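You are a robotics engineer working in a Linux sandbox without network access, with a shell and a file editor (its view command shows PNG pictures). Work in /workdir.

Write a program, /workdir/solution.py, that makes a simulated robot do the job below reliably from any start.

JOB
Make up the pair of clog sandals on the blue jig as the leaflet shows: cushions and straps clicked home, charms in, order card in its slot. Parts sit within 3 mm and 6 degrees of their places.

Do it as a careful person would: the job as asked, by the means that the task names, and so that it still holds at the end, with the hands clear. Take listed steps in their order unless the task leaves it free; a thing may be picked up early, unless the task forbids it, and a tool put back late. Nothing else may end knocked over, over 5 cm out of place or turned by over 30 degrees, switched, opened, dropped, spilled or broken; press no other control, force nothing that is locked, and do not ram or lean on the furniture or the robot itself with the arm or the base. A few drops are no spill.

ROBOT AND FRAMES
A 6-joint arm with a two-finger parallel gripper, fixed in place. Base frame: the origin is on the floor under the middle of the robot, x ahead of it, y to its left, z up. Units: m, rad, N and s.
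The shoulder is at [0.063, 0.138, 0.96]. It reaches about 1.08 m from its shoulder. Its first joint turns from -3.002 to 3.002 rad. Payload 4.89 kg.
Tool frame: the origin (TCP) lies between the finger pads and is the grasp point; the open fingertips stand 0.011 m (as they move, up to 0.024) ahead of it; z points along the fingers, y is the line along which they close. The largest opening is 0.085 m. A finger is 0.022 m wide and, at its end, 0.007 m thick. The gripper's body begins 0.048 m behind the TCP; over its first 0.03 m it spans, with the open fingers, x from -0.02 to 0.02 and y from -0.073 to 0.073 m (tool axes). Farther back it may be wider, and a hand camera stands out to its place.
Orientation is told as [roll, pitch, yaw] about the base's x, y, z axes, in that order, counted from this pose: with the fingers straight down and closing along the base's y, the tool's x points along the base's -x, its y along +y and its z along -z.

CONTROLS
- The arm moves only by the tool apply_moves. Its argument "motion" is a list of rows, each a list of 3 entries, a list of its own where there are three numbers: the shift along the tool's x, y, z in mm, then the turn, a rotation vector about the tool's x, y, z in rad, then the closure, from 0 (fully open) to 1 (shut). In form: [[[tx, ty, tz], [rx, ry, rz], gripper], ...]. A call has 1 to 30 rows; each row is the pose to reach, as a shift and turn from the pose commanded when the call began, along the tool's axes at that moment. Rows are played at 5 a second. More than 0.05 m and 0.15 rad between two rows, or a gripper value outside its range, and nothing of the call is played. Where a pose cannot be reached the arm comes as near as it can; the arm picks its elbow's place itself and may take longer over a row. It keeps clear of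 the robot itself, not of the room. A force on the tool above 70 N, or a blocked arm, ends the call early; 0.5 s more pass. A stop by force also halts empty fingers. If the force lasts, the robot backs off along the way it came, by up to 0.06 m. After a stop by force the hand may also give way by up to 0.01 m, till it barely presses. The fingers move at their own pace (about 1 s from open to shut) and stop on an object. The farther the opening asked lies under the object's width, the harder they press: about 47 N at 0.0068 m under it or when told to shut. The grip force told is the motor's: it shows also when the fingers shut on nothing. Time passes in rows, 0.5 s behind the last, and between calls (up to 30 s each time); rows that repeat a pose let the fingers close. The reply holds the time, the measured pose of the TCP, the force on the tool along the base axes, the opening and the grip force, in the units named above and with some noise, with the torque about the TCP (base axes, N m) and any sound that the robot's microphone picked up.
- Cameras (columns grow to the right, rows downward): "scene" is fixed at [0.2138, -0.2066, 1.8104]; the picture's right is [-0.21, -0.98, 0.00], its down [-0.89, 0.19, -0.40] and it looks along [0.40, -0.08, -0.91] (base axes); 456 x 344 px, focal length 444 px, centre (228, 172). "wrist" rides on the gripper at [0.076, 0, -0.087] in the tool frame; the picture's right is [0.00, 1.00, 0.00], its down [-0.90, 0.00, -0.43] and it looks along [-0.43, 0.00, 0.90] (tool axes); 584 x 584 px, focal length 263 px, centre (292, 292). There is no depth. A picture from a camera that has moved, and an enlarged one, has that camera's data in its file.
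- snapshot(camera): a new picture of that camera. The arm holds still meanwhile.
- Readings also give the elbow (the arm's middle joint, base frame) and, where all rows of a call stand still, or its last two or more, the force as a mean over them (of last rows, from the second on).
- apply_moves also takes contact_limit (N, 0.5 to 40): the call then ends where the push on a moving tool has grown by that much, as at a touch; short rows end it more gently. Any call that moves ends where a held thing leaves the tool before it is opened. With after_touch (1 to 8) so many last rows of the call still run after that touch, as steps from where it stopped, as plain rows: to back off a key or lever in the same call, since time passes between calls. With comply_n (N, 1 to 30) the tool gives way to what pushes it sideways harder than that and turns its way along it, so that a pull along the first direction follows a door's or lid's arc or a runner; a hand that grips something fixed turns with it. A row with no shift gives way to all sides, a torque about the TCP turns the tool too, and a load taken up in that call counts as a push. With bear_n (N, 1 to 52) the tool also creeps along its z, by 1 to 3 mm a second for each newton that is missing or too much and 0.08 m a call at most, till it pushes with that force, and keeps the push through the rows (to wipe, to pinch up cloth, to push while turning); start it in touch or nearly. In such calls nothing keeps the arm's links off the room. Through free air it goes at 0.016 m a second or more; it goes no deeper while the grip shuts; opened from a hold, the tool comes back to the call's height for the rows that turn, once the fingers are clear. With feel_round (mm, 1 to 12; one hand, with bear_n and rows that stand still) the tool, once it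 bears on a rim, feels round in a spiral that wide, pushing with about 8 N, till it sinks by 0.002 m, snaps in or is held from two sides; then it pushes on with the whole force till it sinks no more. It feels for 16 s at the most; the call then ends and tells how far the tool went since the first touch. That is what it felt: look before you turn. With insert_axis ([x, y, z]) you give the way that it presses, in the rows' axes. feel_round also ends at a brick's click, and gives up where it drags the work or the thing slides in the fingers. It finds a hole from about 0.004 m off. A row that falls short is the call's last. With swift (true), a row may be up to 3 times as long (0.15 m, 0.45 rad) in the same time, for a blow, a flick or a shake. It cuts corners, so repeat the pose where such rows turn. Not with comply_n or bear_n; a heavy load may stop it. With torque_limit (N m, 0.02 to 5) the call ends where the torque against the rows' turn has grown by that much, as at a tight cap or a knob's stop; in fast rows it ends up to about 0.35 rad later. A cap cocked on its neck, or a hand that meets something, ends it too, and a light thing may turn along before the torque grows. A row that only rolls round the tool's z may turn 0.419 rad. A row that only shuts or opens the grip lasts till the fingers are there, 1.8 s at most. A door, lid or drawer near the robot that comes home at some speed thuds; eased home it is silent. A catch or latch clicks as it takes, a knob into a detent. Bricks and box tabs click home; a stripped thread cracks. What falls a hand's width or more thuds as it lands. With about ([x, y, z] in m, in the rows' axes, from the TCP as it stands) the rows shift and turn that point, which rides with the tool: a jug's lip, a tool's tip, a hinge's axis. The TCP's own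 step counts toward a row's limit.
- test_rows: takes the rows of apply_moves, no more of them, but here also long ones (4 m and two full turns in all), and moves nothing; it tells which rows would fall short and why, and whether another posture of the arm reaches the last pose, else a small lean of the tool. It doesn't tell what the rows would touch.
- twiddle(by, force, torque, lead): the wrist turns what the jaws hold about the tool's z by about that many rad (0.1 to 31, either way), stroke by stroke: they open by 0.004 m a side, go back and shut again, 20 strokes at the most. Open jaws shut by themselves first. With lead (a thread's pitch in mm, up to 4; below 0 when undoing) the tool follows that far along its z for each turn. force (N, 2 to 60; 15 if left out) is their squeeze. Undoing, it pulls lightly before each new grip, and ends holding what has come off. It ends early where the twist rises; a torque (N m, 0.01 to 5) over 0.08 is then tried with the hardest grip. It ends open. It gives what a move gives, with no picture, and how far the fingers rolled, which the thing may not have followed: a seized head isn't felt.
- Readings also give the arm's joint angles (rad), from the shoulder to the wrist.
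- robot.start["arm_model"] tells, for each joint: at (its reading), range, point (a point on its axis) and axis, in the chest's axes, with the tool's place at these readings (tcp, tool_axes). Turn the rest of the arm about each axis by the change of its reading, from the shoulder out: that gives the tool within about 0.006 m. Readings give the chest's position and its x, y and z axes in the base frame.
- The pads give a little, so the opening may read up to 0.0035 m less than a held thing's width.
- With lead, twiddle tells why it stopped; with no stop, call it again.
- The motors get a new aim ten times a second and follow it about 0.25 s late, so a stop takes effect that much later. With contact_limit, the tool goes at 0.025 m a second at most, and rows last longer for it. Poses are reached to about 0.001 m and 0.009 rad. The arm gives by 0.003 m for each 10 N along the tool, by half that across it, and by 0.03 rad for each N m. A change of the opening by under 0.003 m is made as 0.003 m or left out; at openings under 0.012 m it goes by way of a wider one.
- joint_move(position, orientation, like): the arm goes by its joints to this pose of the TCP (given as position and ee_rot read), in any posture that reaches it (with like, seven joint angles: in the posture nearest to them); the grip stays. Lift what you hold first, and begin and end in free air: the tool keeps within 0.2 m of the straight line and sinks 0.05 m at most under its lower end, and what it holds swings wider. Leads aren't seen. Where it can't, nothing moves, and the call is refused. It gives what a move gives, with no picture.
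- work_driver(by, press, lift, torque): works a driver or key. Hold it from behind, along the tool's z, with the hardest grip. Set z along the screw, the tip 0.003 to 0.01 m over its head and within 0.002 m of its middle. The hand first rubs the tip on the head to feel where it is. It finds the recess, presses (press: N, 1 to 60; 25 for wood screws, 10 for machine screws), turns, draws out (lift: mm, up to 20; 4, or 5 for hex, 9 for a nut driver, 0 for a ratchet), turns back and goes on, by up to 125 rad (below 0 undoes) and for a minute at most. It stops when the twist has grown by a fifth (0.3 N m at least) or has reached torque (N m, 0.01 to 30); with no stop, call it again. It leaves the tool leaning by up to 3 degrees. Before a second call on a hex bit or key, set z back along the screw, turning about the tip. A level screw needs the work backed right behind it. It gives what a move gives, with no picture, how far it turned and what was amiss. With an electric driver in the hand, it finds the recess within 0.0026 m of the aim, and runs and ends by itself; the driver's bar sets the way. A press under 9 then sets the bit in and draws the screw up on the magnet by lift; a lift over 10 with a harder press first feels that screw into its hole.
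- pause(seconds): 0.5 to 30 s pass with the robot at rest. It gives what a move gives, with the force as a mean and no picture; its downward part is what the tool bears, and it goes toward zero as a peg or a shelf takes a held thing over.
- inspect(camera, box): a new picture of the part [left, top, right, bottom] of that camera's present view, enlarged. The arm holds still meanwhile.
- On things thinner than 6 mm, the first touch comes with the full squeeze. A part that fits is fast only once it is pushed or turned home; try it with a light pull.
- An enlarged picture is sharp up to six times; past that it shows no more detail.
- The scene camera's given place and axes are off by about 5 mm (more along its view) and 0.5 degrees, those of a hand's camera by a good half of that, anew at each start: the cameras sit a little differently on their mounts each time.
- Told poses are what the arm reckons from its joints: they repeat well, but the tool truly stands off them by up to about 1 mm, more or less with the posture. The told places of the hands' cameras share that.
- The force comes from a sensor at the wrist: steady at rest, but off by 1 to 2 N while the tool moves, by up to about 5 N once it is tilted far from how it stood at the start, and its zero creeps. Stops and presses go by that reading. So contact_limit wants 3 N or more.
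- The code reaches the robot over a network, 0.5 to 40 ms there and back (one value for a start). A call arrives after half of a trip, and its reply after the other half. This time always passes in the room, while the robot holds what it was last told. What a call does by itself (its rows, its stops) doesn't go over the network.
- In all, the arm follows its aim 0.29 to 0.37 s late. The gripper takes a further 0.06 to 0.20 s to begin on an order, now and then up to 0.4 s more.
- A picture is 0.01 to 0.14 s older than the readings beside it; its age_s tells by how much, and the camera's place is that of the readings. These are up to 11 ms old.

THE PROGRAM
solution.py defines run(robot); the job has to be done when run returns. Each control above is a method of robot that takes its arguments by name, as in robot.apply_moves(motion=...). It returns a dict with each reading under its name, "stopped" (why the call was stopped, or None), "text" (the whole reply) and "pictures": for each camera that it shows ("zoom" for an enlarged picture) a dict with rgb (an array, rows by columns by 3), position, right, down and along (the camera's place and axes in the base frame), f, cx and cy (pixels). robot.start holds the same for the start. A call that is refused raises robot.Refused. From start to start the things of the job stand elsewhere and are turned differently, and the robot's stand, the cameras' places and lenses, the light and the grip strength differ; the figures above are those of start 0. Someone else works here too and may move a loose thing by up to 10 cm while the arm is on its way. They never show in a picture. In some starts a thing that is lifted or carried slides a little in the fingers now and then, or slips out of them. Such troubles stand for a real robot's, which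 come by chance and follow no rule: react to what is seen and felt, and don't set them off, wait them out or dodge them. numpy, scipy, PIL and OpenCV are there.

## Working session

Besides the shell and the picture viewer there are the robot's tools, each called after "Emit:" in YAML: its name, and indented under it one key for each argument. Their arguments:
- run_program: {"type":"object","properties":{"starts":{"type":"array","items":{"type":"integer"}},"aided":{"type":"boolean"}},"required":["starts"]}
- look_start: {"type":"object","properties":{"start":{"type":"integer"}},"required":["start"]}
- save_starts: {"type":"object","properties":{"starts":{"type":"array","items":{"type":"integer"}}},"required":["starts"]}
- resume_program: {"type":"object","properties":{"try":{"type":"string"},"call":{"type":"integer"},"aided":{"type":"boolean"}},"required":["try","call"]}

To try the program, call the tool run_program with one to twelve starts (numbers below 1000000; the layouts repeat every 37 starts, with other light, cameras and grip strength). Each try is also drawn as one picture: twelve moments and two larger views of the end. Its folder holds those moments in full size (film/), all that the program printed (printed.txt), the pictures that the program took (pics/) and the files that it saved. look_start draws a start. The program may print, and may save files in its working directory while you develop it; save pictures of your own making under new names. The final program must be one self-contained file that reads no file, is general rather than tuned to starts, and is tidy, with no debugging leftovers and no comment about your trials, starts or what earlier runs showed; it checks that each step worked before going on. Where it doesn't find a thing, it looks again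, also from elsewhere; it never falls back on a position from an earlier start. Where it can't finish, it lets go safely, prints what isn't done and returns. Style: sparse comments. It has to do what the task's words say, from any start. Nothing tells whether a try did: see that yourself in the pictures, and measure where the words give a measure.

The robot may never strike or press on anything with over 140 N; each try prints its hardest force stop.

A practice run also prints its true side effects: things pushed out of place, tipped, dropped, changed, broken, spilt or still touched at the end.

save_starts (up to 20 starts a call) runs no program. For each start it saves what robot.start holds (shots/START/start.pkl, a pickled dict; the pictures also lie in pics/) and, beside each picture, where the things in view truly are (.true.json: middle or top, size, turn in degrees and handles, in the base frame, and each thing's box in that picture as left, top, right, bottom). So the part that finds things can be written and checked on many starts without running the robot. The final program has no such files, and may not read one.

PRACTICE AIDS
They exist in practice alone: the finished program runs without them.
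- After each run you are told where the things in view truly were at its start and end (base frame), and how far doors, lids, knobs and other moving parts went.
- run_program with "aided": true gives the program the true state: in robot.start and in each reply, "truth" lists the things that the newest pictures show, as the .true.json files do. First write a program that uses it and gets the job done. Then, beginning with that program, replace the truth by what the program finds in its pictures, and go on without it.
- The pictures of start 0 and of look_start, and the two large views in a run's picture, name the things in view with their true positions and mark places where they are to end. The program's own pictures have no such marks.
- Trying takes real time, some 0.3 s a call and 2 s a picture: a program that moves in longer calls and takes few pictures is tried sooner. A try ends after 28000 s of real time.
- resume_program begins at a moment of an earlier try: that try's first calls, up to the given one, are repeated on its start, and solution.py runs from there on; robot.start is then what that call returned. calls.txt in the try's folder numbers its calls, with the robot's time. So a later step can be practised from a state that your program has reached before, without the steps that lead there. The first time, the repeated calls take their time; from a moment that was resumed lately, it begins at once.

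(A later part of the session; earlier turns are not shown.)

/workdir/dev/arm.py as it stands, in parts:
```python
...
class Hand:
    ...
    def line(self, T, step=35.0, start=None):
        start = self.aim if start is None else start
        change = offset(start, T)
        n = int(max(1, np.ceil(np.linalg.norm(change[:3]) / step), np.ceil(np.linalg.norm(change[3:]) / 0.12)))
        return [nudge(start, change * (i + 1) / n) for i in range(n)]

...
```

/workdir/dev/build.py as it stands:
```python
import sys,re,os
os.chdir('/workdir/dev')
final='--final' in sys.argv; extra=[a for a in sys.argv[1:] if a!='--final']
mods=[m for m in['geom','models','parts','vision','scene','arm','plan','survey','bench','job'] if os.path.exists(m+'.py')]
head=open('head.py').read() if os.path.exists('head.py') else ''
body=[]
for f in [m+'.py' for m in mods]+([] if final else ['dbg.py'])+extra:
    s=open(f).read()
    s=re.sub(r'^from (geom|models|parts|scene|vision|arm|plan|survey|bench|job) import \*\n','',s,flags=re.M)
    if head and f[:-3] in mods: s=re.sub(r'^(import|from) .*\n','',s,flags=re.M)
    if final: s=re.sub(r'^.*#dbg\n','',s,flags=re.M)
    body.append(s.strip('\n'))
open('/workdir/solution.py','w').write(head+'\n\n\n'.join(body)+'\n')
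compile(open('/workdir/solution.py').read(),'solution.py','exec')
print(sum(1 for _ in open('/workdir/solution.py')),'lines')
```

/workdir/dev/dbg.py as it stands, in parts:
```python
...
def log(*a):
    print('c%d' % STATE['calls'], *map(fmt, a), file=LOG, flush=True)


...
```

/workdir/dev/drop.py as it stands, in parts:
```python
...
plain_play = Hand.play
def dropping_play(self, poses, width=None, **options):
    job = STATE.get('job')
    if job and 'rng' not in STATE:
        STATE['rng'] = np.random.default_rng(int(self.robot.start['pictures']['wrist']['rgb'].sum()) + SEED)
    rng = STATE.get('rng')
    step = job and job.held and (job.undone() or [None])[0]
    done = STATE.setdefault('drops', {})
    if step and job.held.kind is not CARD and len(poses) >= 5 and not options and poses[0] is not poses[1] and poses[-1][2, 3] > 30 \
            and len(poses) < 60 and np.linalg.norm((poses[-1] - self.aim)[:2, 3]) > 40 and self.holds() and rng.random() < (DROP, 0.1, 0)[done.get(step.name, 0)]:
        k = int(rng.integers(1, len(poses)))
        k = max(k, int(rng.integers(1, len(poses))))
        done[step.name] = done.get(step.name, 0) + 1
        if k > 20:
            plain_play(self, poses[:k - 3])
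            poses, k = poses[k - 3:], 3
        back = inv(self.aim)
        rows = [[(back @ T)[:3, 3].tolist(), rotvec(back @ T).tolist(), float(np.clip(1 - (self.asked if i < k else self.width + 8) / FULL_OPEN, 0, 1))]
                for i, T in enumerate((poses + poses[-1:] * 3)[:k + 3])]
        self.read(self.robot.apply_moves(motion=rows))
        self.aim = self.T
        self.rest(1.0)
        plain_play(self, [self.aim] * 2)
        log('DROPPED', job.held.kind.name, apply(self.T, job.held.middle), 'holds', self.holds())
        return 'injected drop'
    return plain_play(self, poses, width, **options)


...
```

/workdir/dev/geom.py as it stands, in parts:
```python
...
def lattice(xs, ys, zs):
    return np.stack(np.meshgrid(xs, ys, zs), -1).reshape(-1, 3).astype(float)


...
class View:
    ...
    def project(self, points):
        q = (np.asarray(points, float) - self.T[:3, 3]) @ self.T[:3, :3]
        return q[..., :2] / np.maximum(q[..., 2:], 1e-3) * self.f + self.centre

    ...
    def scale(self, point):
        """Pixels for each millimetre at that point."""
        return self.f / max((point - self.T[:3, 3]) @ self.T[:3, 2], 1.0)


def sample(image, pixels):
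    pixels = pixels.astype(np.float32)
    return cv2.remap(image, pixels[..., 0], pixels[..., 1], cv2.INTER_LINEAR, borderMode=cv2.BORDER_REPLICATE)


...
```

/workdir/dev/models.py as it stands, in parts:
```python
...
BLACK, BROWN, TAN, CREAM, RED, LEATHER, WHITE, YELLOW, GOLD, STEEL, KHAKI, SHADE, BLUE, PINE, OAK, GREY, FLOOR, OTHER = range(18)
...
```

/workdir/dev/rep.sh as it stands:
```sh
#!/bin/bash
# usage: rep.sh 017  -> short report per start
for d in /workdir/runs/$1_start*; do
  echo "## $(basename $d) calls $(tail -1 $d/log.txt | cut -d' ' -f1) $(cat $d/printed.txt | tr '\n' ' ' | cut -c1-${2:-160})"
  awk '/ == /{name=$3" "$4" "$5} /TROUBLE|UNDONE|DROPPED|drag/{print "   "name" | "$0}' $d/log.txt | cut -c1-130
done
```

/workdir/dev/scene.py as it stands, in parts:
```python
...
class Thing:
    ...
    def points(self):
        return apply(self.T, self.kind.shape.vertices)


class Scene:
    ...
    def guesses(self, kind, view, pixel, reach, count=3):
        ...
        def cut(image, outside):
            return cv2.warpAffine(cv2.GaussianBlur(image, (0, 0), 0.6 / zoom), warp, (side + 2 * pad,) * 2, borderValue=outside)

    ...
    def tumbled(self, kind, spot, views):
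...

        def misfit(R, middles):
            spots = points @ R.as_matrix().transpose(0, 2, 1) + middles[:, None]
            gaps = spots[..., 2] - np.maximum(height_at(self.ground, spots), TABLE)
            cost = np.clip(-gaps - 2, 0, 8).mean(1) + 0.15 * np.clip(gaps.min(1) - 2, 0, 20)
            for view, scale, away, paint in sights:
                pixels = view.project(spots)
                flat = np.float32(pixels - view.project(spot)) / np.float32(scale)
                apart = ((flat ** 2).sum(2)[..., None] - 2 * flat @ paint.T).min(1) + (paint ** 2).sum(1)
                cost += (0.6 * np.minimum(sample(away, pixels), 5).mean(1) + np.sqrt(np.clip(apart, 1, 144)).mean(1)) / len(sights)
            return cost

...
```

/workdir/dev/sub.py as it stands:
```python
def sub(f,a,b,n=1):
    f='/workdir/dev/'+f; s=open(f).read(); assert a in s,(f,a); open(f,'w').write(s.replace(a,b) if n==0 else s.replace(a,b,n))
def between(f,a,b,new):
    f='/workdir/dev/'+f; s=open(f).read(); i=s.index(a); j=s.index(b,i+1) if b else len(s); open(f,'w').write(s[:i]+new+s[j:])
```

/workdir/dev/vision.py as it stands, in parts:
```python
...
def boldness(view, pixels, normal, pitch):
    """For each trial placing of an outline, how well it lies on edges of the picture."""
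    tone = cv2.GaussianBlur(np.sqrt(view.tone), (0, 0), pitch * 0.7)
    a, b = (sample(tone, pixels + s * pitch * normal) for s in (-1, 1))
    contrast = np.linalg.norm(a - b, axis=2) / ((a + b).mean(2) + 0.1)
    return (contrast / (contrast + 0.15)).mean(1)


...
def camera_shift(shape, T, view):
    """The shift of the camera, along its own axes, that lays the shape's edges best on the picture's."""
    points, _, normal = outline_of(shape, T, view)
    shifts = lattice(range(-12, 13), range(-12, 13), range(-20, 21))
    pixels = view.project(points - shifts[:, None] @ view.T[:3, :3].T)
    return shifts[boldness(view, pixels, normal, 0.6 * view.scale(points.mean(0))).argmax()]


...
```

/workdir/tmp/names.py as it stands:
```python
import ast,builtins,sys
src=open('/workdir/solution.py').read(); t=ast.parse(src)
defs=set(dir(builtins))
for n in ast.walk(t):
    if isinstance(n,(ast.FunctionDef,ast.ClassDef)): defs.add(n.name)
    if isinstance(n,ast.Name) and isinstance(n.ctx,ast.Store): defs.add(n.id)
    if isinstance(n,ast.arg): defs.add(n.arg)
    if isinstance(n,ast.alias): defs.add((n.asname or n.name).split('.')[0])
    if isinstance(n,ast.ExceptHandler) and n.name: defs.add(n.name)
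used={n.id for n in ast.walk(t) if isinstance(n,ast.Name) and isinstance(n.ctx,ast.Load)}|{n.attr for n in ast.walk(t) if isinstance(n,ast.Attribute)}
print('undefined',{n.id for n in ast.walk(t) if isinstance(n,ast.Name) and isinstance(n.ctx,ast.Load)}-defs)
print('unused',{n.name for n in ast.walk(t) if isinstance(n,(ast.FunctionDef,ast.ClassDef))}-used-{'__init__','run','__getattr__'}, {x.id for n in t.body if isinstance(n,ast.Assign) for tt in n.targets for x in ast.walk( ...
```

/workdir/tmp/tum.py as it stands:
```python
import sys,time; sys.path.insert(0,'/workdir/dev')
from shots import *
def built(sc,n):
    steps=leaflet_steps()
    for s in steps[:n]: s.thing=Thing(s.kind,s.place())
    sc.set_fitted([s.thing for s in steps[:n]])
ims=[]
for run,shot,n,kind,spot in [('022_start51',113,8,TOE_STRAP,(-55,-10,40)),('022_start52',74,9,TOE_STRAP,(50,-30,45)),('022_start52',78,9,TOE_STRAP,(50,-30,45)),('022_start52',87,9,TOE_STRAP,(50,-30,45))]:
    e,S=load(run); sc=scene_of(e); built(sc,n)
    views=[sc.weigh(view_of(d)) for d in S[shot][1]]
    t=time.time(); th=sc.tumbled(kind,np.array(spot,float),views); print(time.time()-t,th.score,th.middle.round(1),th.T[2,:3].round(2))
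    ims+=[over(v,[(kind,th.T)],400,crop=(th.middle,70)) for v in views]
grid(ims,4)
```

```bash
cd /workdir; tail -6 runs/023_start78/text.txt | cut -c1-330; dev/rep.sh 023 60 | tail -32; grep -n "odds" dev/{geom,vision,scene,bench,job,survey}.py | cut -c1-170
```

```text
c490 apply_moves {} 2 time_s: 928.2 | position: [0.2732, -0.5771, 0.7671] | ee_rot: [-0.007, -0.653, 0.805] | ft_force: [-0.5, -0.2, 1.9] | mean force: [-0.44, -0.38, 2.05] | moment: [-0.02, 0.04, 0.03] | grip_width: 0.0815 | grasp_force: 43.2 | 
c491 apply_moves {} 4 time_s: 929.9 | position: [0.2731, -0.5769, 0.7916] | ee_rot: [-0.007, -0.653, 0.805] | ft_force: [-0.6, 0.1, 1.2] | moment: [-0.07, 0.0, 0.02] | grip_width: 0.0815 | grasp_force: 43.9 | 
c492 apply_moves {} 30 time_s: 933.6 | position: [0.321, -0.5341, 0.8485] | ee_rot: [0.463, -0.377, -0.548] | ft_force: [-0.3, 0.1, 1.1] | moment: [-0.03, -0.01, 0.03] | grip_width: 0.0733 | grasp_force: 0.2 | stopped in row 15: the held thing left the tool; the commanded pose is now the measured one
c494 apply_moves {} 3 time_s: 935.3 | position: [0.3209, -0.5338, 0.8786] | ee_rot: [0.463, -0.377, -0.548] | ft_force: [-0.6, 0.5, 1.1] | moment: [-0.09, -0.04, -0.02] | grip_width: 0.0733 | grasp_force: 0.0 | 
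c495 apply_moves {} 14 time_s: 939.0 | position: [0.4599, -0.3254, 1.0086] | ee_rot: [0.0, -0.002, -0.782] | ft_force: [0.2, -1.4, 0.8] | moment: [0.19, 0.02, 0.0] | grip_width: 0.0851 | grasp_force: 0.0 | 
c496 inspect {'camera': 'wrist', 'box': [166, 81, 421, 336]} 0 2.29 times; it has an f, cx and cy of its own
## 023_start37 calls c15 
## 023_start47 calls c15 
## 023_start48 calls c15 
## 023_start49 calls c15 
## 023_start50 calls c15 
## 023_start53 calls c15 
## 023_start54 calls c15 
## 023_start55 calls c15 
## 023_start74 calls c15 
## 023_start75 calls c15 
## 023_start76 calls c15 
## 023_start78 calls c496 Stopped: row 1 steps farther than a row can; nothing moved T
   right heel tip | c71 DROPPED heel tip [-98.8 -56.3 62.7] holds True
   right heel tip | c71 TROUBLE injected drop
   right heel tip | c74 TROUBLE stopped in row 7: the held thing left the tool; the commanded pose is now the measured one
   left heel 1 | c118 DROPPED heel [-90.2 176.5 77.9] holds False
   left heel 1 | c118 TROUBLE injected drop
   right heel 1 | c160 DROPPED heel [-65.3 -198.0 76.4] holds False
   right heel 1 | c160 TROUBLE injected drop
   left sole 1 | c202 DROPPED left sole [-10.1 55.5 78.1] holds False
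   left sole 1 | c202 TROUBLE injected drop
   left sole 3 | c233 TROUBLE the left sole does not sit in its place
   left cushion 1 | c294 DROPPED cushion [-118.0 137.5 79.2] holds False
   left cushion 1 | c294 TROUBLE injected drop
   left cushion 3 | c312 TROUBLE stopped in row 20: the held thing left the tool; the commanded pose is now the measured one
   left toe strap | c391 DROPPED toe strap [63.1 62.1 94.1] holds False
   left toe strap | c391 TROUBLE injected drop
   left toe strap | c411 DROPPED toe strap [-91.6 274.5 97.6] holds False
   left toe strap | c411 TROUBLE injected drop
   right toe strap | c474 TROUBLE stopped in row 10: the held thing left the tool; the commanded pose is now the measured one
dev/geom.py:158:        self.blockers, self.odds = [], None
dev/geom.py:265:    if paints is not None and view.odds is not None:
dev/geom.py:266:        for paint in np.unique(paints[(paints >= 0) & (paints < len(view.odds))]):
dev/geom.py:267:            odds = np.tanh(sample(view.odds[paint], line[paints == paint]) / 2)
dev/geom.py:268:            score[paints == paint] *= 1 + 0.35 * (odds[:, :-4] - odds[:, 4:])
dev/scene.py:112:        """Give the view, for each paint, the log odds that a pixel shows it rather than the backdrop."""
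dev/scene.py:126:        view.odds = [np.clip(np.log((like[paint] + 0.1) / rest), -3, 3) for paint in range(BLUE)]
dev/scene.py:127:        for odds in view.odds:
dev/scene.py:128:            odds[paints == OTHER] = np.minimum(odds[paints == OTHER], 0)
dev/scene.py:177:        odds = [cut(view.odds[kind.paints[0]], -0.3), cut(np.max([view.odds[paint] for paint in kind.paints[1:] or kind.paints], 0), -0.3)]
dev/scene.py:185:            score = cv2.matchTemplate(np.dstack(odds + field), np.dstack(masks + [12 * e for e in outline]), cv2.TM_CCORR)
dev/scene.py:218:                signs, weight = np.tanh(view.odds[paint][window] / 2), 4 if kind is DAISY and paint != WHITE else 1
dev/scene.py:220:            total -= (np.max([view.odds[paint][window][ring] for paint in (kind.paints if kind.small else kind.telling)], 0) > 1.5).sum()
dev/scene.py:263:        mask = np.uint8((np.max([view.odds[paint] for paint in kind.telling], 0) > 1.2) & view.searchable)
```

```bash
cd /workdir/dev; cat > e1.py <<'E'
from sub import *
sub('geom.py',"            odds = np.tanh(sample(view.odds[paint], line[paints == paint]) / 2)\n",
"""            at = np.clip(np.rint(line[paints == paint]), 0, len(view.rgb) - 1).astype(int)
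            odds = np.tanh(np.float32(view.odds[paint][at[..., 1], at[..., 0]]) / 2)
""")
sub('scene.py',"view.odds = [np.clip(np.log((like[paint] + 0.1) / rest), -3, 3) for paint in range(BLUE)]\n        for odds in view.odds:\n            odds[paints == OTHER] = np.minimum(odds[paints == OTHER], 0)\n",
"view.odds = [np.float16(np.clip(np.log((like[paint] + 0.1) / rest), -3, 3 * (paints != OTHER))) for paint in range(BLUE)]\n")
sub('scene.py',"cv2.GaussianBlur(image, (0, 0), 0.6 / zoom)","cv2.GaussianBlur(np.float32(image), (0, 0), 0.6 / zoom)")
sub('scene.py',"np.tanh(view.odds[paint][window] / 2)","np.tanh(np.float32(view.odds[paint][window]) / 2)")
sub('vision.py','''    shifts = lattice(range(-12, 13), range(-12, 13), range(-20, 21))
    pixels = view.project(points - shifts[:, None] @ view.T[:3, :3].T)
    return shifts[boldness(view, pixels, normal, 0.6 * view.scale(points.mean(0))).argmax()]
''','''    shifts, pitch = lattice(range(-12, 13), range(-12, 13), range(-20, 21)), 0.6 * view.scale(points.mean(0))
    scores = [boldness(view, view.project(points - some[:, None] @ view.T[:3, :3].T), normal, pitch) for some in np.array_split(shifts, 20)]
    return shifts[np.concatenate(scores).argmax()]
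''')
sub('scene.py','''        def misfit(R, middles):
''','''        def misfit(R, middles):
            if len(R) > 400:
                return np.r_[misfit(R[:400], middles[:400]), misfit(R[400:], middles[400:])]
''')
sub('drop.py','''            plain_play(self, poses[:k - 3])
''','''            stopped = plain_play(self, poses[:k - 3])
            if stopped:
                return stopped
''')
E
python3 e1.py; rm e1.py; cd ../tmp; OMP_NUM_THREADS=1 python3 mem.py 023_start37;  OMP_NUM_THREADS=1 /usr/bin/env python3 tum.py; cat alldet.sh; cd ..
```

```text
start 10 MB peak 10 now 0.0 s
import 95 MB peak 96 now 0.8 s
scene 130 MB peak 119 now 0.9 s
bearings 172 MB peak 163 now 2.1 s
gaze 206 MB peak 206 now 2.3 s
gaze 219 MB peak 220 now 2.4 s
gaze 232 MB peak 233 now 2.5 s
gaze 246 MB peak 246 now 2.7 s
gaze 260 MB peak 260 now 2.9 s
gaze 274 MB peak 274 now 3.0 s
gaze 288 MB peak 288 now 3.2 s
gaze 306 MB peak 303 now 3.3 s
left sole 0 307 MB peak 307 now 4.3 s
right sole 0 307 MB peak 308 now 5.1 s
toe strap 0 307 MB peak 308 now 6.6 s
heel tip 0 307 MB peak 308 now 8.5 s
cushion 0 307 MB peak 308 now 10.0 s
heel 0 307 MB peak 308 now 12.2 s
instep strap 0 307 MB peak 308 now 13.7 s
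order card 0 307 MB peak 308 now 13.8 s
daisy 0 307 MB peak 308 now 19.4 s
stud 0 307 MB peak 308 now 20.6 s
2.4496870040893555 0.7576710413724731 [-70.   -8.5  57.4] [ 0.28 -0.82 -0.5 ]
2.1323909759521484 0.8321015987502909 [ 52.7 -31.3  44.5] [ 0.   -0.4   0.92]
2.0080010890960693 0.8403250599362797 [ 52.8 -31.5  44.4] [ 0.   -0.4   0.92]
2.298424482345581 0.8496210804278699 [ 52.4 -31.5  44.4] [ 0.   -0.4   0.92]
export OMP_NUM_THREADS=1 OPENBLAS_NUM_THREADS=1; cd /workdir; (python3 tmp/det.py 0 1 2 3 4 > tmp/o1 2>&1 & python3 tmp/det.py 5 6 7 8 9 > tmp/o2 2>&1; wait); cat tmp/o1 tmp/o2
```

```bash
cd /workdir; python3 dev/build.py drop.py; python3 tmp/names.py; rm -rf runs/023_start{37,47,48,49,50,53,54,55,74,75,76}
```

```text
2298 lines
undefined set()
unused set() set()
```

Emit:
run_program:
  starts: [37,47,48,49,50,53,54,55,76]
  aided: true

```text
start 37: the program ran to its end; ended at 526 s after 301 calls; force stops 8, the hardest at 83 N; side effects: none; picture: runs/024_start37/film.png
truly, at the start (base frame, m): pinned heel tip middle [0.769, 0.044, 0.771], turned -27.0 degrees; clog heel middle [0.812, -0.041, 0.757], turned 130.0 degrees; left clog sole middle [0.757, -0.127, 0.769], turned -45.0 degrees; daisy charm middle [0.904, 0.01, 0.759], turned -153.0 degrees; daisy charm middle [0.853, -0.11, 0.759], turned -14.0 degrees; stud charm middle [0.839, 0.106, 0.759], turned -138.0 degrees; pinned heel tip middle [0.329, -0.414, 0.771], turned -45.0 degrees; clog heel middle [0.392, -0.477, 0.757], turned -45.0 degrees; right clog sole middle [0.484, -0.414, 0.769], turned -45.0 degrees; daisy charm middle [0.29, -0.506, 0.759], turned 131.0 degrees; daisy charm middle [0.571, -0.593, 0.759], turned 121.0 degrees; stud charm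 middle [0.321, -0.633, 0.749], turned -23.0 degrees; order card middle [0.598, -0.535, 0.774], turned -135.0 degrees; heel cushion middle [0.882, 0.093, 0.752], turned 134.0 degrees; heel cushion middle [0.334, -0.551, 0.753], turned 161.0 degrees; toe strap middle [0.942, -0.119, 0.764], turned -125.0 degrees
truly, at the end (base frame, m): pinned heel tip middle [0.608, -0.182, 0.788], turned -46.0 degrees; clog heel middle [0.813, -0.041, 0.757], turned 130.0 degrees; left clog sole middle [0.757, -0.127, 0.769], turned -45.0 degrees; daisy charm middle [0.905, 0.01, 0.759], turned -153.0 degrees; daisy charm middle [0.853, -0.111, 0.759], turned -14.0 degrees; stud charm middle [0.839, 0.106, 0.759], turned -138.0 degrees; pinned heel tip middle [0.356, -0.393, 0.771], turned -58.0 degrees; clog heel middle [0.393, -0.477, 0.757], turned -45.0 degrees; right clog sole middle [0.485, -0.414, 0.769], turned -45.0 degrees; daisy charm middle [0.572, -0.593, 0.759], turned 121.0 degrees; order card middle [0.598, -0.534, 0.774], turned -135.0 degrees; heel cushion middle [0.883, 0.093, 0.752], turned 135.0 degrees; heel cushion middle [0.334, -0.551, 0.753], turned 161.0 degrees; toe strap middle [0.943, -0.12, 0.764], turned -124.0 degrees; toe strap middle [0.455, -0.549, 0.769], turned -45.0 degrees; instep strap middle [0.896, -0.239, 0.761], turned -68.0 degrees
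Stopped: the left heel tip could not be fitted
Traceback (most recent call last):
  File "solution.py", line 2167, in run
    job.assemble()
    ~~~~~~~~~~~~^^
  File "solution.py", line 2130, in assemble
    raise Trouble(f'the {step.name} could not be fitted')
<run_path>.Trouble: the left heel tip could not be fitted
Not done: left heel tip, right heel tip, left heel, right heel, left sole, right sole, left cushion, right cushion, left toe strap, right toe strap, left instep strap, right instep strap, left daisy 1, left daisy 2, right daisy 1, right daisy 2, left stud, right stud, order card

start 47: the program ran to its end; ended at 1333 s after 746 calls; force stops 0; side effects: none; picture: runs/024_start47/film.png
truly, at the start (base frame, m): pinned heel tip middle [0.743, 0.06, 0.771], turned 116.0 degrees; clog heel middle [0.712, -0.077, 0.757], turned 139.0 degrees; left clog sole middle [0.615, -0.127, 0.769], turned -45.0 degrees; daisy charm middle [0.583, 0.006, 0.759], turned 164.0 degrees; daisy charm middle [0.953, -0.159, 0.75], turned -138.0 degrees; stud charm middle [0.702, 0.011, 0.759], turned 93.0 degrees; pinned heel tip middle [0.154, -0.589, 0.769], turned -140.0 degrees; clog heel middle [0.251, -0.477, 0.757], turned -45.0 degrees; right clog sole middle [0.332, -0.41, 0.769], turned -45.0 degrees; daisy charm middle [0.125, -0.472, 0.759], turned 50.0 degrees; daisy charm middle [0.499, -0.537, 0.759], turned 132.0 degrees; stud charm middle [0.187, -0.496, 0.759], turned 114.0 degrees; order card middle [0.457, -0.534, 0.774], turned -135.0 degrees; heel cushion middle [0.669, 0.096, 0.753], turned 140.0 degrees; heel cushion middle [0.127, -0.431, 0.753], turned 1.0 degrees; toe strap middle [0.777, -0.25, 0.764], turned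 -46.0 degrees
truly, at the end (base frame, m): pinned heel tip middle [0.465, -0.181, 0.785], turned -45.0 degrees; clog heel middle [0.465, -0.18, 0.779], turned -44.0 degrees; left clog sole middle [0.528, -0.243, 0.783], turned -45.0 degrees; daisy charm middle [0.567, -0.306, 0.817], turned -90.0 degrees; daisy charm middle [0.493, -0.381, 0.817], turned 0.0 degrees; stud charm middle [0.548, -0.258, 0.827], turned 159.0 degrees; clog heel middle [0.386, -0.26, 0.779], turned -45.0 degrees; right clog sole middle [0.449, -0.323, 0.783], turned -45.0 degrees; daisy charm middle [0.512, -0.362, 0.817], turned 180.0 degrees; daisy charm middle [0.587, -0.287, 0.817], turned 135.0 degrees; stud charm middle [0.464, -0.343, 0.827], turned -52.0 degrees; order card middle [0.591, -0.385, 0.787], turned -135.0 degrees; heel cushion middle [0.465, -0.181, 0.808], turned 135.0 degrees; heel cushion middle [0.386, -0.261, 0.808], turned -46.0 degrees; toe strap middle [0.502, -0.372, 0.795], turned -45.0 degrees; toe strap middle [0.577, -0.297, 0.795], turned -45.0 degrees
The sandals are made up.

start 48: the program ran to its end; ended at 1735 s after 980 calls; force stops 0; side effects: none; picture: runs/024_start48/film.png
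truly, at the start (base frame, m): pinned heel tip middle [0.681, -0.107, 0.771], turned 153.0 degrees; clog heel middle [0.753, -0.187, 0.757], turned -45.0 degrees; left clog sole middle [0.686, -0.268, 0.769], turned -45.0 degrees; daisy charm middle [0.881, -0.107, 0.75], turned -80.0 degrees; daisy charm middle [0.733, -0.023, 0.759], turned 136.0 degrees; stud charm middle [0.914, -0.263, 0.759], turned -172.0 degrees; pinned heel tip middle [0.258, -0.555, 0.771], turned -45.0 degrees; clog heel middle [0.322, -0.619, 0.757], turned -45.0 degrees; right clog sole middle [0.403, -0.552, 0.769], turned -45.0 degrees; daisy charm middle [0.34, -0.897, 0.75], turned 144.0 degrees; daisy charm middle [0.307, -0.689, 0.759], turned -61.0 degrees; stud charm middle [0.476, -0.847, 0.749], turned -161.0 degrees; order card middle [0.527, -0.676, 0.774], turned -135.0 degrees; heel cushion middle [0.808, -0.115, 0.753], turned -145.0 degrees; heel cushion middle [0.232, -0.635, 0.753], turned -70.0 degrees; toe strap middle [0.844, -0.223, 0.764], turned -125.0 degrees
truly, at the end (base frame, m): pinned heel tip middle [0.536, -0.322, 0.785], turned -45.0 degrees; clog heel middle [0.536, -0.321, 0.779], turned -46.0 degrees; left clog sole middle [0.599, -0.383, 0.783], turned -45.0 degrees; daisy charm middle [0.564, -0.521, 0.817], turned 62.0 degrees; daisy charm middle [0.658, -0.427, 0.817], turned -44.0 degrees; stud charm middle [0.619, -0.398, 0.827], turned 43.0 degrees; clog heel middle [0.457, -0.4, 0.779], turned -45.0 degrees; right clog sole middle [0.519, -0.463, 0.783], turned -44.0 degrees; daisy charm middle [0.582, -0.501, 0.817], turned 137.0 degrees; daisy charm middle [0.639, -0.446, 0.817], turned -45.0 degrees; stud charm middle [0.534, -0.482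, 0.827], turned 68.0 degrees; order card middle [0.662, -0.528, 0.787], turned -135.0 degrees; heel cushion middle [0.536, -0.322, 0.808], turned 135.0 degrees; heel cushion middle [0.456, -0.401, 0.808], turned 135.0 degrees; toe strap middle [0.648, -0.436, 0.795], turned 136.0 degrees; toe strap middle [0.573, -0.511, 0.795], turned -44.0 degrees
The sandals are made up.

start 49: the program ran to its end; ended at 2390 s after 1220 calls; force stops 0; side effects: none; picture: runs/024_start49/film.png
truly, at the start (base frame, m): pinned heel tip middle [0.654, 0.053, 0.771], turned -45.0 degrees; clog heel middle [0.753, -0.036, 0.757], turned 154.0 degrees; left clog sole middle [0.651, -0.092, 0.769], turned -45.0 degrees; daisy charm middle [0.69, 0.154, 0.759], turned 8.0 degrees; daisy charm middle [0.89, -0.066, 0.757], turned 84.0 degrees; stud charm middle [0.961, -0.137, 0.75], turned 44.0 degrees; pinned heel tip middle [0.199, -0.356, 0.771], turned 162.0 degrees; clog heel middle [0.319, -0.483, 0.757], turned 53.0 degrees; right clog sole middle [0.367, -0.375, 0.769], turned -45.0 degrees; daisy charm middle [0.387, -0.562, 0.759], turned 134.0 degrees; daisy charm middle [0.146, -0.558, 0.75], turned 50.0 degrees; stud charm middle [0.433, -0.603, 0.759], turned 35.0 degrees; order card middle [0.492, -0.499, 0.774], turned -135.0 degrees; heel cushion middle [0.711, 0.09, 0.753], turned -46.0 degrees; heel cushion middle [0.122, -0.446, 0.753], turned 31.0 degrees; toe strap middle [0.864, -0.105, 0.764], turned -127.0 degrees
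truly, at the end (base frame, m): clog heel middle [0.501, -0.146, 0.779], turned -44.0 degrees; left clog sole middle [0.563, -0.209, 0.783], turned -45.0 degrees; daisy charm middle [0.528, -0.346, 0.817], turned 45.0 degrees; daisy charm middle [0.622, -0.252, 0.817], turned 119.0 degrees; stud charm middle [0.499, -0.306, 0.827], turned 172.0 degrees; clog heel middle [0.422, -0.225, 0.779], turned -45.0 degrees; right clog sole middle [0.484, -0.287, 0.783], turned -45.0 degrees; daisy charm middle [0.603, -0.272, 0.817], turned -90.0 degrees; daisy charm middle [0.547, -0.327, 0.817], turned 0.0 degrees; stud charm middle [0.583, -0.224, 0.827], turned 34.0 degrees; order card middle [0.377, -0.45, 0.75], turned -137.0 degrees; heel cushion middle [0.501, -0.146, 0.808], turned 135.0 degrees; heel cushion middle [0.422, -0.225, 0.808], turned 135.0 degrees; toe strap middle [0.612, -0.262, 0.795], turned 135.0 degrees; toe strap middle [0.538, -0.336, 0.795], turned -45.0 degrees; instep strap middle [0.583, -0.223, 0.8], turned -45.0 degrees
Stopped: the order card could not be fitted
Traceback (most recent call last):
  File "solution.py", line 2167, in run
    job.assemble()
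    ~~~~~~~~~~~~^^
  File "solution.py", line 2130, in assemble
    raise Trouble(f'the {step.name} could not be fitted')
<run_path>.Trouble: the order card could not be fitted
Not done: order card

start 50: the program ran to its end; ended at 2152 s after 1315 calls; force stops 0; side effects: none; picture: runs/024_start50/film.png
truly, at the start (base frame, m): pinned heel tip middle [0.54, 0.032, 0.771], turned 162.0 degrees; clog heel middle [0.68, -0.24, 0.757], turned -64.0 degrees; left clog sole middle [0.545, -0.127, 0.769], turned -45.0 degrees; daisy charm middle [0.861, -0.125, 0.75], turned 153.0 degrees; daisy charm middle [0.75, -0.159, 0.759], turned 130.0 degrees; stud charm middle [0.8, -0.185, 0.75], turned -31.0 degrees; pinned heel tip middle [0.128, -0.408, 0.771], turned 51.0 degrees; clog heel middle [0.106, -0.567, 0.757], turned 28.0 degrees; right clog sole middle [0.261, -0.41, 0.769], turned -45.0 degrees; daisy charm middle [0.389, -0.574, 0.759], turned 25.0 degrees; daisy charm middle [0.314, -0.587, 0.759], turned -11.0 degrees; stud charm middle [0.05, -0.486, 0.759], turned 92.0 degrees; order card middle [0.386, -0.534, 0.774], turned -135.0 degrees; heel cushion middle [0.613, 0.142, 0.753], turned -131.0 degrees; heel cushion middle [0.157, -0.485, 0.753], turned -65.0 degrees; toe strap middle [0.687, 0.031, 0.764], turned 2.0 degrees
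truly, at the end (base frame, m): pinned heel tip middle [0.394, -0.18, 0.785], turned -45.0 degrees; clog heel middle [0.394, -0.18, 0.779], turned -45.0 degrees; left clog sole middle [0.456, -0.241, 0.783], turned -45.0 degrees; daisy charm middle [0.421, -0.38, 0.817], turned 1.0 degrees; daisy charm middle [0.515, -0.285, 0.817], turned 180.0 degrees; stud charm middle [0.8, -0.185, 0.75], turned -31.0 degrees; pinned heel tip middle [0.314, -0.26, 0.785], turned -46.0 degrees; right clog sole middle [0.377, -0.322, 0.783], turned -44.0 degrees; daisy charm middle [0.459, -0.333, 0.773], turned -40.0 degrees; daisy charm middle [0.496, -0.305, 0.817], turned 45.0 degrees; stud charm middle [0.05, -0.486, 0.759], turned 92.0 degrees; order card middle [0.385, -0.534, 0.774], turned -135.0 degrees; heel cushion middle [0.315, -0.26, 0.808], turned 134.0 degrees; heel cushion middle [0.394, -0.18, 0.808], turned 136.0 degrees; toe strap middle [0.431, -0.37, 0.795], turned 135.0 degrees; toe strap middle [0.505, -0.295, 0.795], turned -45.0 degrees
Stopped: the right daisy 2 could not be fitted
Traceback (most recent call last):
  File "solution.py", line 2167, in run
    job.assemble()
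    ~~~~~~~~~~~~^^
  File "solution.py", line 2130, in assemble
    raise Trouble(f'the {step.name} could not be fitted')
<run_path>.Trouble: the right daisy 2 could not be fitted
Not done: right daisy 2, left stud, right stud, order card

start 53: the program ran to its end; ended at 389 s after 197 calls; force stops 0; side effects: none; picture: runs/024_start53/film.png
truly, at the start (base frame, m): pinned heel tip middle [0.72, -0.025, 0.771], turned -118.0 degrees; clog heel middle [0.777, -0.093, 0.757], turned 99.0 degrees; left clog sole middle [0.686, -0.198, 0.769], turned -45.0 degrees; daisy charm middle [0.764, 0.033, 0.759], turned -121.0 degrees; daisy charm middle [0.803, -0.206, 0.759], turned 87.0 degrees; stud charm middle [0.873, -0.199, 0.759], turned -158.0 degrees; pinned heel tip middle [0.254, -0.501, 0.771], turned 151.0 degrees; clog heel middle [0.367, -0.596, 0.757], turned 34.0 degrees; right clog sole middle [0.403, -0.481, 0.769], turned -45.0 degrees; daisy charm middle [0.318, -0.81, 0.75], turned 133.0 degrees; daisy charm middle [0.454, -0.693, 0.759], turned -86.0 degrees; stud charm middle [0.407, -0.706, 0.759], turned 17.0 degrees; order card middle [0.527, -0.605, 0.774], turned -135.0 degrees; heel cushion middle [0.831, 0.002, 0.752], turned 122.0 degrees; heel cushion middle [0.173, -0.562, 0.753], turned -162.0 degrees; toe strap middle [0.825, -0.312, 0.764], turned -80.0 degrees
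truly, at the end (base frame, m): pinned heel tip middle [0.681, -0.065, 0.763], turned 44.0 degrees; clog heel middle [0.749, -0.141, 0.757], turned 105.0 degrees; left clog sole middle [0.686, -0.198, 0.769], turned -45.0 degrees; daisy charm middle [0.764, 0.033, 0.759], turned -121.0 degrees; daisy charm middle [0.803, -0.206, 0.759], turned 87.0 degrees; stud charm middle [0.873, -0.199, 0.759], turned -158.0 degrees; pinned heel tip middle [0.254, -0.501, 0.771], turned 151.0 degrees; clog heel middle [0.367, -0.596, 0.757], turned 34.0 degrees; right clog sole middle [0.403, -0.481, 0.769], turned -45.0 degrees; daisy charm middle [0.318, -0.81, 0.75], turned 133.0 degrees; daisy charm middle [0.454, -0.693, 0.759], turned -86.0 degrees; stud charm middle [0.407, -0.706, 0.759], turned 17.0 degrees; order card middle [0.527, -0.605, 0.774], turned -135.0 degrees; heel cushion middle [0.831, 0.002, 0.752], turned 122.0 degrees; heel cushion middle [0.173, -0.562, 0.753], turned -162.0 degrees; toe strap middle [0.825, -0.312, 0.764], turned -80.0 degrees
Stopped: the left heel tip could not be fitted
Traceback (most recent call last):
  File "solution.py", line 2167, in run
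    job.assemble()
    ~~~~~~~~~~~~^^
  File "solution.py", line 2130, in assemble
    raise Trouble(f'the {step.name} could not be fitted')
<run_path>.Trouble: the left heel tip could not be fitted
Not done: left heel tip, right heel tip, left heel, right heel, left sole, right sole, left cushion, right cushion, left toe strap, right toe strap, left instep strap, right instep strap, left daisy 1, left daisy 2, right daisy 1, right daisy 2, left stud, right stud, order card

start 54: the program ran to its end; ended at 2037 s after 1078 calls; force stops 0; side effects: none; picture: runs/024_start54/film.png
truly, at the start (base frame, m): pinned heel tip middle [0.514, -0.038, 0.771], turned -159.0 degrees; clog heel middle [0.665, -0.101, 0.757], turned 64.0 degrees; left clog sole middle [0.545, -0.198, 0.769], turned -45.0 degrees; daisy charm middle [0.837, -0.162, 0.757], turned 85.0 degrees; daisy charm middle [0.732, -0.213, 0.759], turned -60.0 degrees; stud charm middle [0.692, -0.034, 0.759], turned 142.0 degrees; pinned heel tip middle [0.115, -0.457, 0.771], turned 148.0 degrees; clog heel middle [0.22, -0.585, 0.757], turned 148.0 degrees; right clog sole middle [0.261, -0.481, 0.769], turned -45.0 degrees; daisy charm middle [0.317, -0.707, 0.759], turned -61.0 degrees; daisy charm middle [0.197, -0.656, 0.759], turned 3.0 degrees; stud charm middle [0.231, -0.678, 0.759], turned -32.0 degrees; order card middle [0.386, -0.605, 0.774], turned -135.0 degrees; heel cushion middle [0.596, 0.002, 0.753], turned -170.0 degrees; heel cushion middle [0.037, -0.489, 0.753], turned 99.0 degrees; toe strap middle [0.684, -0.179, 0.769], turned -45.0 degrees
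truly, at the end (base frame, m): clog heel middle [0.394, -0.253, 0.779], turned -45.0 degrees; left clog sole middle [0.456, -0.315, 0.783], turned -46.0 degrees; daisy charm middle [0.514, -0.359, 0.817], turned -44.0 degrees; daisy charm middle [0.418, -0.453, 0.817], turned -45.0 degrees; stud charm middle [0.476, -0.33, 0.827], turned -17.0 degrees; pinned heel tip middle [0.314, -0.331, 0.785], turned -45.0 degrees; clog heel middle [0.314, -0.332, 0.779], turned -45.0 degrees; right clog sole middle [0.375, -0.394, 0.783], turned -45.0 degrees; daisy charm middle [0.495, -0.378, 0.817], turned 91.0 degrees; daisy charm middle [0.438, -0.434, 0.817], turned 90.0 degrees; stud charm middle [0.39, -0.414, 0.827], turned -130.0 degrees; order card middle [0.519, -0.456, 0.787], turned -135.0 degrees; heel cushion middle [0.394, -0.252, 0.808], turned 135.0 degrees; heel cushion middle [0.315, -0.331, 0.808], turned -46.0 degrees; toe strap middle [0.505, -0.369, 0.795], turned 135.0 degrees; toe strap middle [0.429, -0.443, 0.795], turned -46.0 degrees
The sandals are made up.

start 55: the program ran to its end; ended at 2492 s after 1196 calls; force stops 0; side effects: none; picture: runs/024_start55/film.png
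truly, at the start (base frame, m): pinned heel tip middle [0.794, 0.055, 0.771], turned -131.0 degrees; clog heel middle [0.824, -0.046, 0.757], turned -45.0 degrees; left clog sole middle [0.757, -0.127, 0.769], turned -45.0 degrees; daisy charm middle [1.037, -0.074, 0.759], turned -144.0 degrees; daisy charm middle [0.93, -0.248, 0.759], turned -150.0 degrees; stud charm middle [1.004, -0.144, 0.759], turned 90.0 degrees; pinned heel tip middle [0.302, -0.395, 0.771], turned 168.0 degrees; clog heel middle [0.304, -0.601, 0.754], turned 84.0 degrees; right clog sole middle [0.473, -0.41, 0.769], turned -45.0 degrees; daisy charm middle [0.496, -0.577, 0.759], turned 176.0 degrees; daisy charm middle [0.457, -0.738, 0.75], turned 13.0 degrees; stud charm middle [0.321, -0.519, 0.759], turned -45.0 degrees; order card middle [0.598, -0.535, 0.774], turned -135.0 degrees; heel cushion middle [0.868, 0.079, 0.753], turned -43.0 degrees; heel cushion middle [0.242, -0.506, 0.753], turned 17.0 degrees; toe strap middle [0.914, -0.101, 0.764], turned -96.0 degrees
truly, at the end (base frame, m): pinned heel tip middle [0.607, -0.181, 0.785], turned -45.0 degrees; clog heel middle [0.607, -0.18, 0.779], turned -45.0 degrees; left clog sole middle [0.669, -0.243, 0.783], turned -45.0 degrees; daisy charm middle [1.037, -0.075, 0.759], turned -144.0 degrees; daisy charm middle [0.931, -0.248, 0.759], turned -150.0 degrees; stud charm middle [1.004, -0.144, 0.759], turned 90.0 degrees; pinned heel tip middle [0.527, -0.26, 0.785], turned -45.0 degrees; right clog sole middle [0.589, -0.322, 0.783], turned -45.0 degrees; daisy charm middle [0.496, -0.577, 0.759], turned 176.0 degrees; daisy charm middle [0.457, -0.738, 0.75], turned 13.0 degrees; stud charm middle [0.321, -0.519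, 0.759], turned -45.0 degrees; order card middle [0.598, -0.534, 0.774], turned -135.0 degrees; heel cushion middle [0.607, -0.181, 0.808], turned -45.0 degrees; heel cushion middle [0.527, -0.26, 0.808], turned 135.0 degrees; toe strap middle [0.748, -0.33, 0.788], turned -45.0 degrees; toe strap middle [0.718, -0.297, 0.795], turned 135.0 degrees
Stopped: the right toe strap could not be fitted
Traceback (most recent call last):
  File "solution.py", line 2167, in run
    job.assemble()
    ~~~~~~~~~~~~^^
  File "solution.py", line 2130, in assemble
    raise Trouble(f'the {step.name} could not be fitted')
<run_path>.Trouble: the right toe strap could not be fitted
Not done: right toe strap, left instep strap, right instep strap, left daisy 1, left daisy 2, right daisy 1, right daisy 2, left stud, right stud, order card

start 76: the program ran to its end; ended at 1649 s after 897 calls; force stops 0; side effects: none; picture: runs/024_start76/film.png
truly, at the start (base frame, m): pinned heel tip middle [0.893, 0.005, 0.771], turned -132.0 degrees; clog heel middle [0.921, -0.154, 0.757], turned -146.0 degrees; left clog sole middle [0.757, -0.127, 0.769], turned -45.0 degrees; daisy charm middle [0.864, 0.118, 0.748], turned -37.0 degrees; daisy charm middle [0.849, 0.079, 0.759], turned -53.0 degrees; stud charm middle [1.013, -0.023, 0.75], turned 156.0 degrees; pinned heel tip middle [0.357, -0.437, 0.771], turned 124.0 degrees; clog heel middle [0.389, -0.53, 0.757], turned -42.0 degrees; right clog sole middle [0.473, -0.41, 0.769], turned -45.0 degrees; daisy charm middle [0.372, -0.639, 0.757], turned -43.0 degrees; daisy charm middle [0.31, -0.518, 0.759], turned 103.0 degrees; stud charm middle [0.233, -0.523, 0.75], turned -156.0 degrees; order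 card middle [0.598, -0.535, 0.774], turned -135.0 degrees; heel cushion middle [0.832, 0.049, 0.753], turned 149.0 degrees; heel cushion middle [0.251, -0.445, 0.753], turned 84.0 degrees; toe strap middle [0.753, 0.026, 0.764], turned 56.0 degrees
truly, at the end (base frame, m): pinned heel tip middle [0.607, -0.18, 0.785], turned -45.0 degrees; clog heel middle [0.607, -0.181, 0.779], turned -45.0 degrees; left clog sole middle [0.668, -0.243, 0.783], turned -45.0 degrees; daisy charm middle [0.654, -0.361, 0.817], turned 178.0 degrees; daisy charm middle [0.727, -0.287, 0.817], turned 90.0 degrees; stud charm middle [0.325, -0.383, 0.758], turned -90.0 degrees; pinned heel tip middle [0.528, -0.26, 0.785], turned -45.0 degrees; clog heel middle [0.528, -0.26, 0.779], turned -45.0 degrees; right clog sole middle [0.591, -0.322, 0.783], turned -45.0 degrees; daisy charm middle [0.636, -0.381, 0.817], turned -90.0 degrees; daisy charm middle [0.708, -0.306, 0.817], turned -45.0 degrees; stud charm middle [0.233, -0.523, 0.75], turned -156.0 degrees; order card middle [0.598, -0.534, 0.774], turned -135.0 degrees; heel cushion middle [0.607, -0.18, 0.808], turned -43.0 degrees; heel cushion middle [0.528, -0.26, 0.808], turned 136.0 degrees; toe strap middle [0.717, -0.297, 0.795], turned 135.0 degrees
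Stopped: the left stud could not be fitted
Traceback (most recent call last):
  File "solution.py", line 2167, in run
    job.assemble()
    ~~~~~~~~~~~~^^
  File "solution.py", line 2130, in assemble
    raise Trouble(f'the {step.name} could not be fitted')
<run_path>.Trouble: the left stud could not be fitted
Not done: left stud, right stud, order card
```

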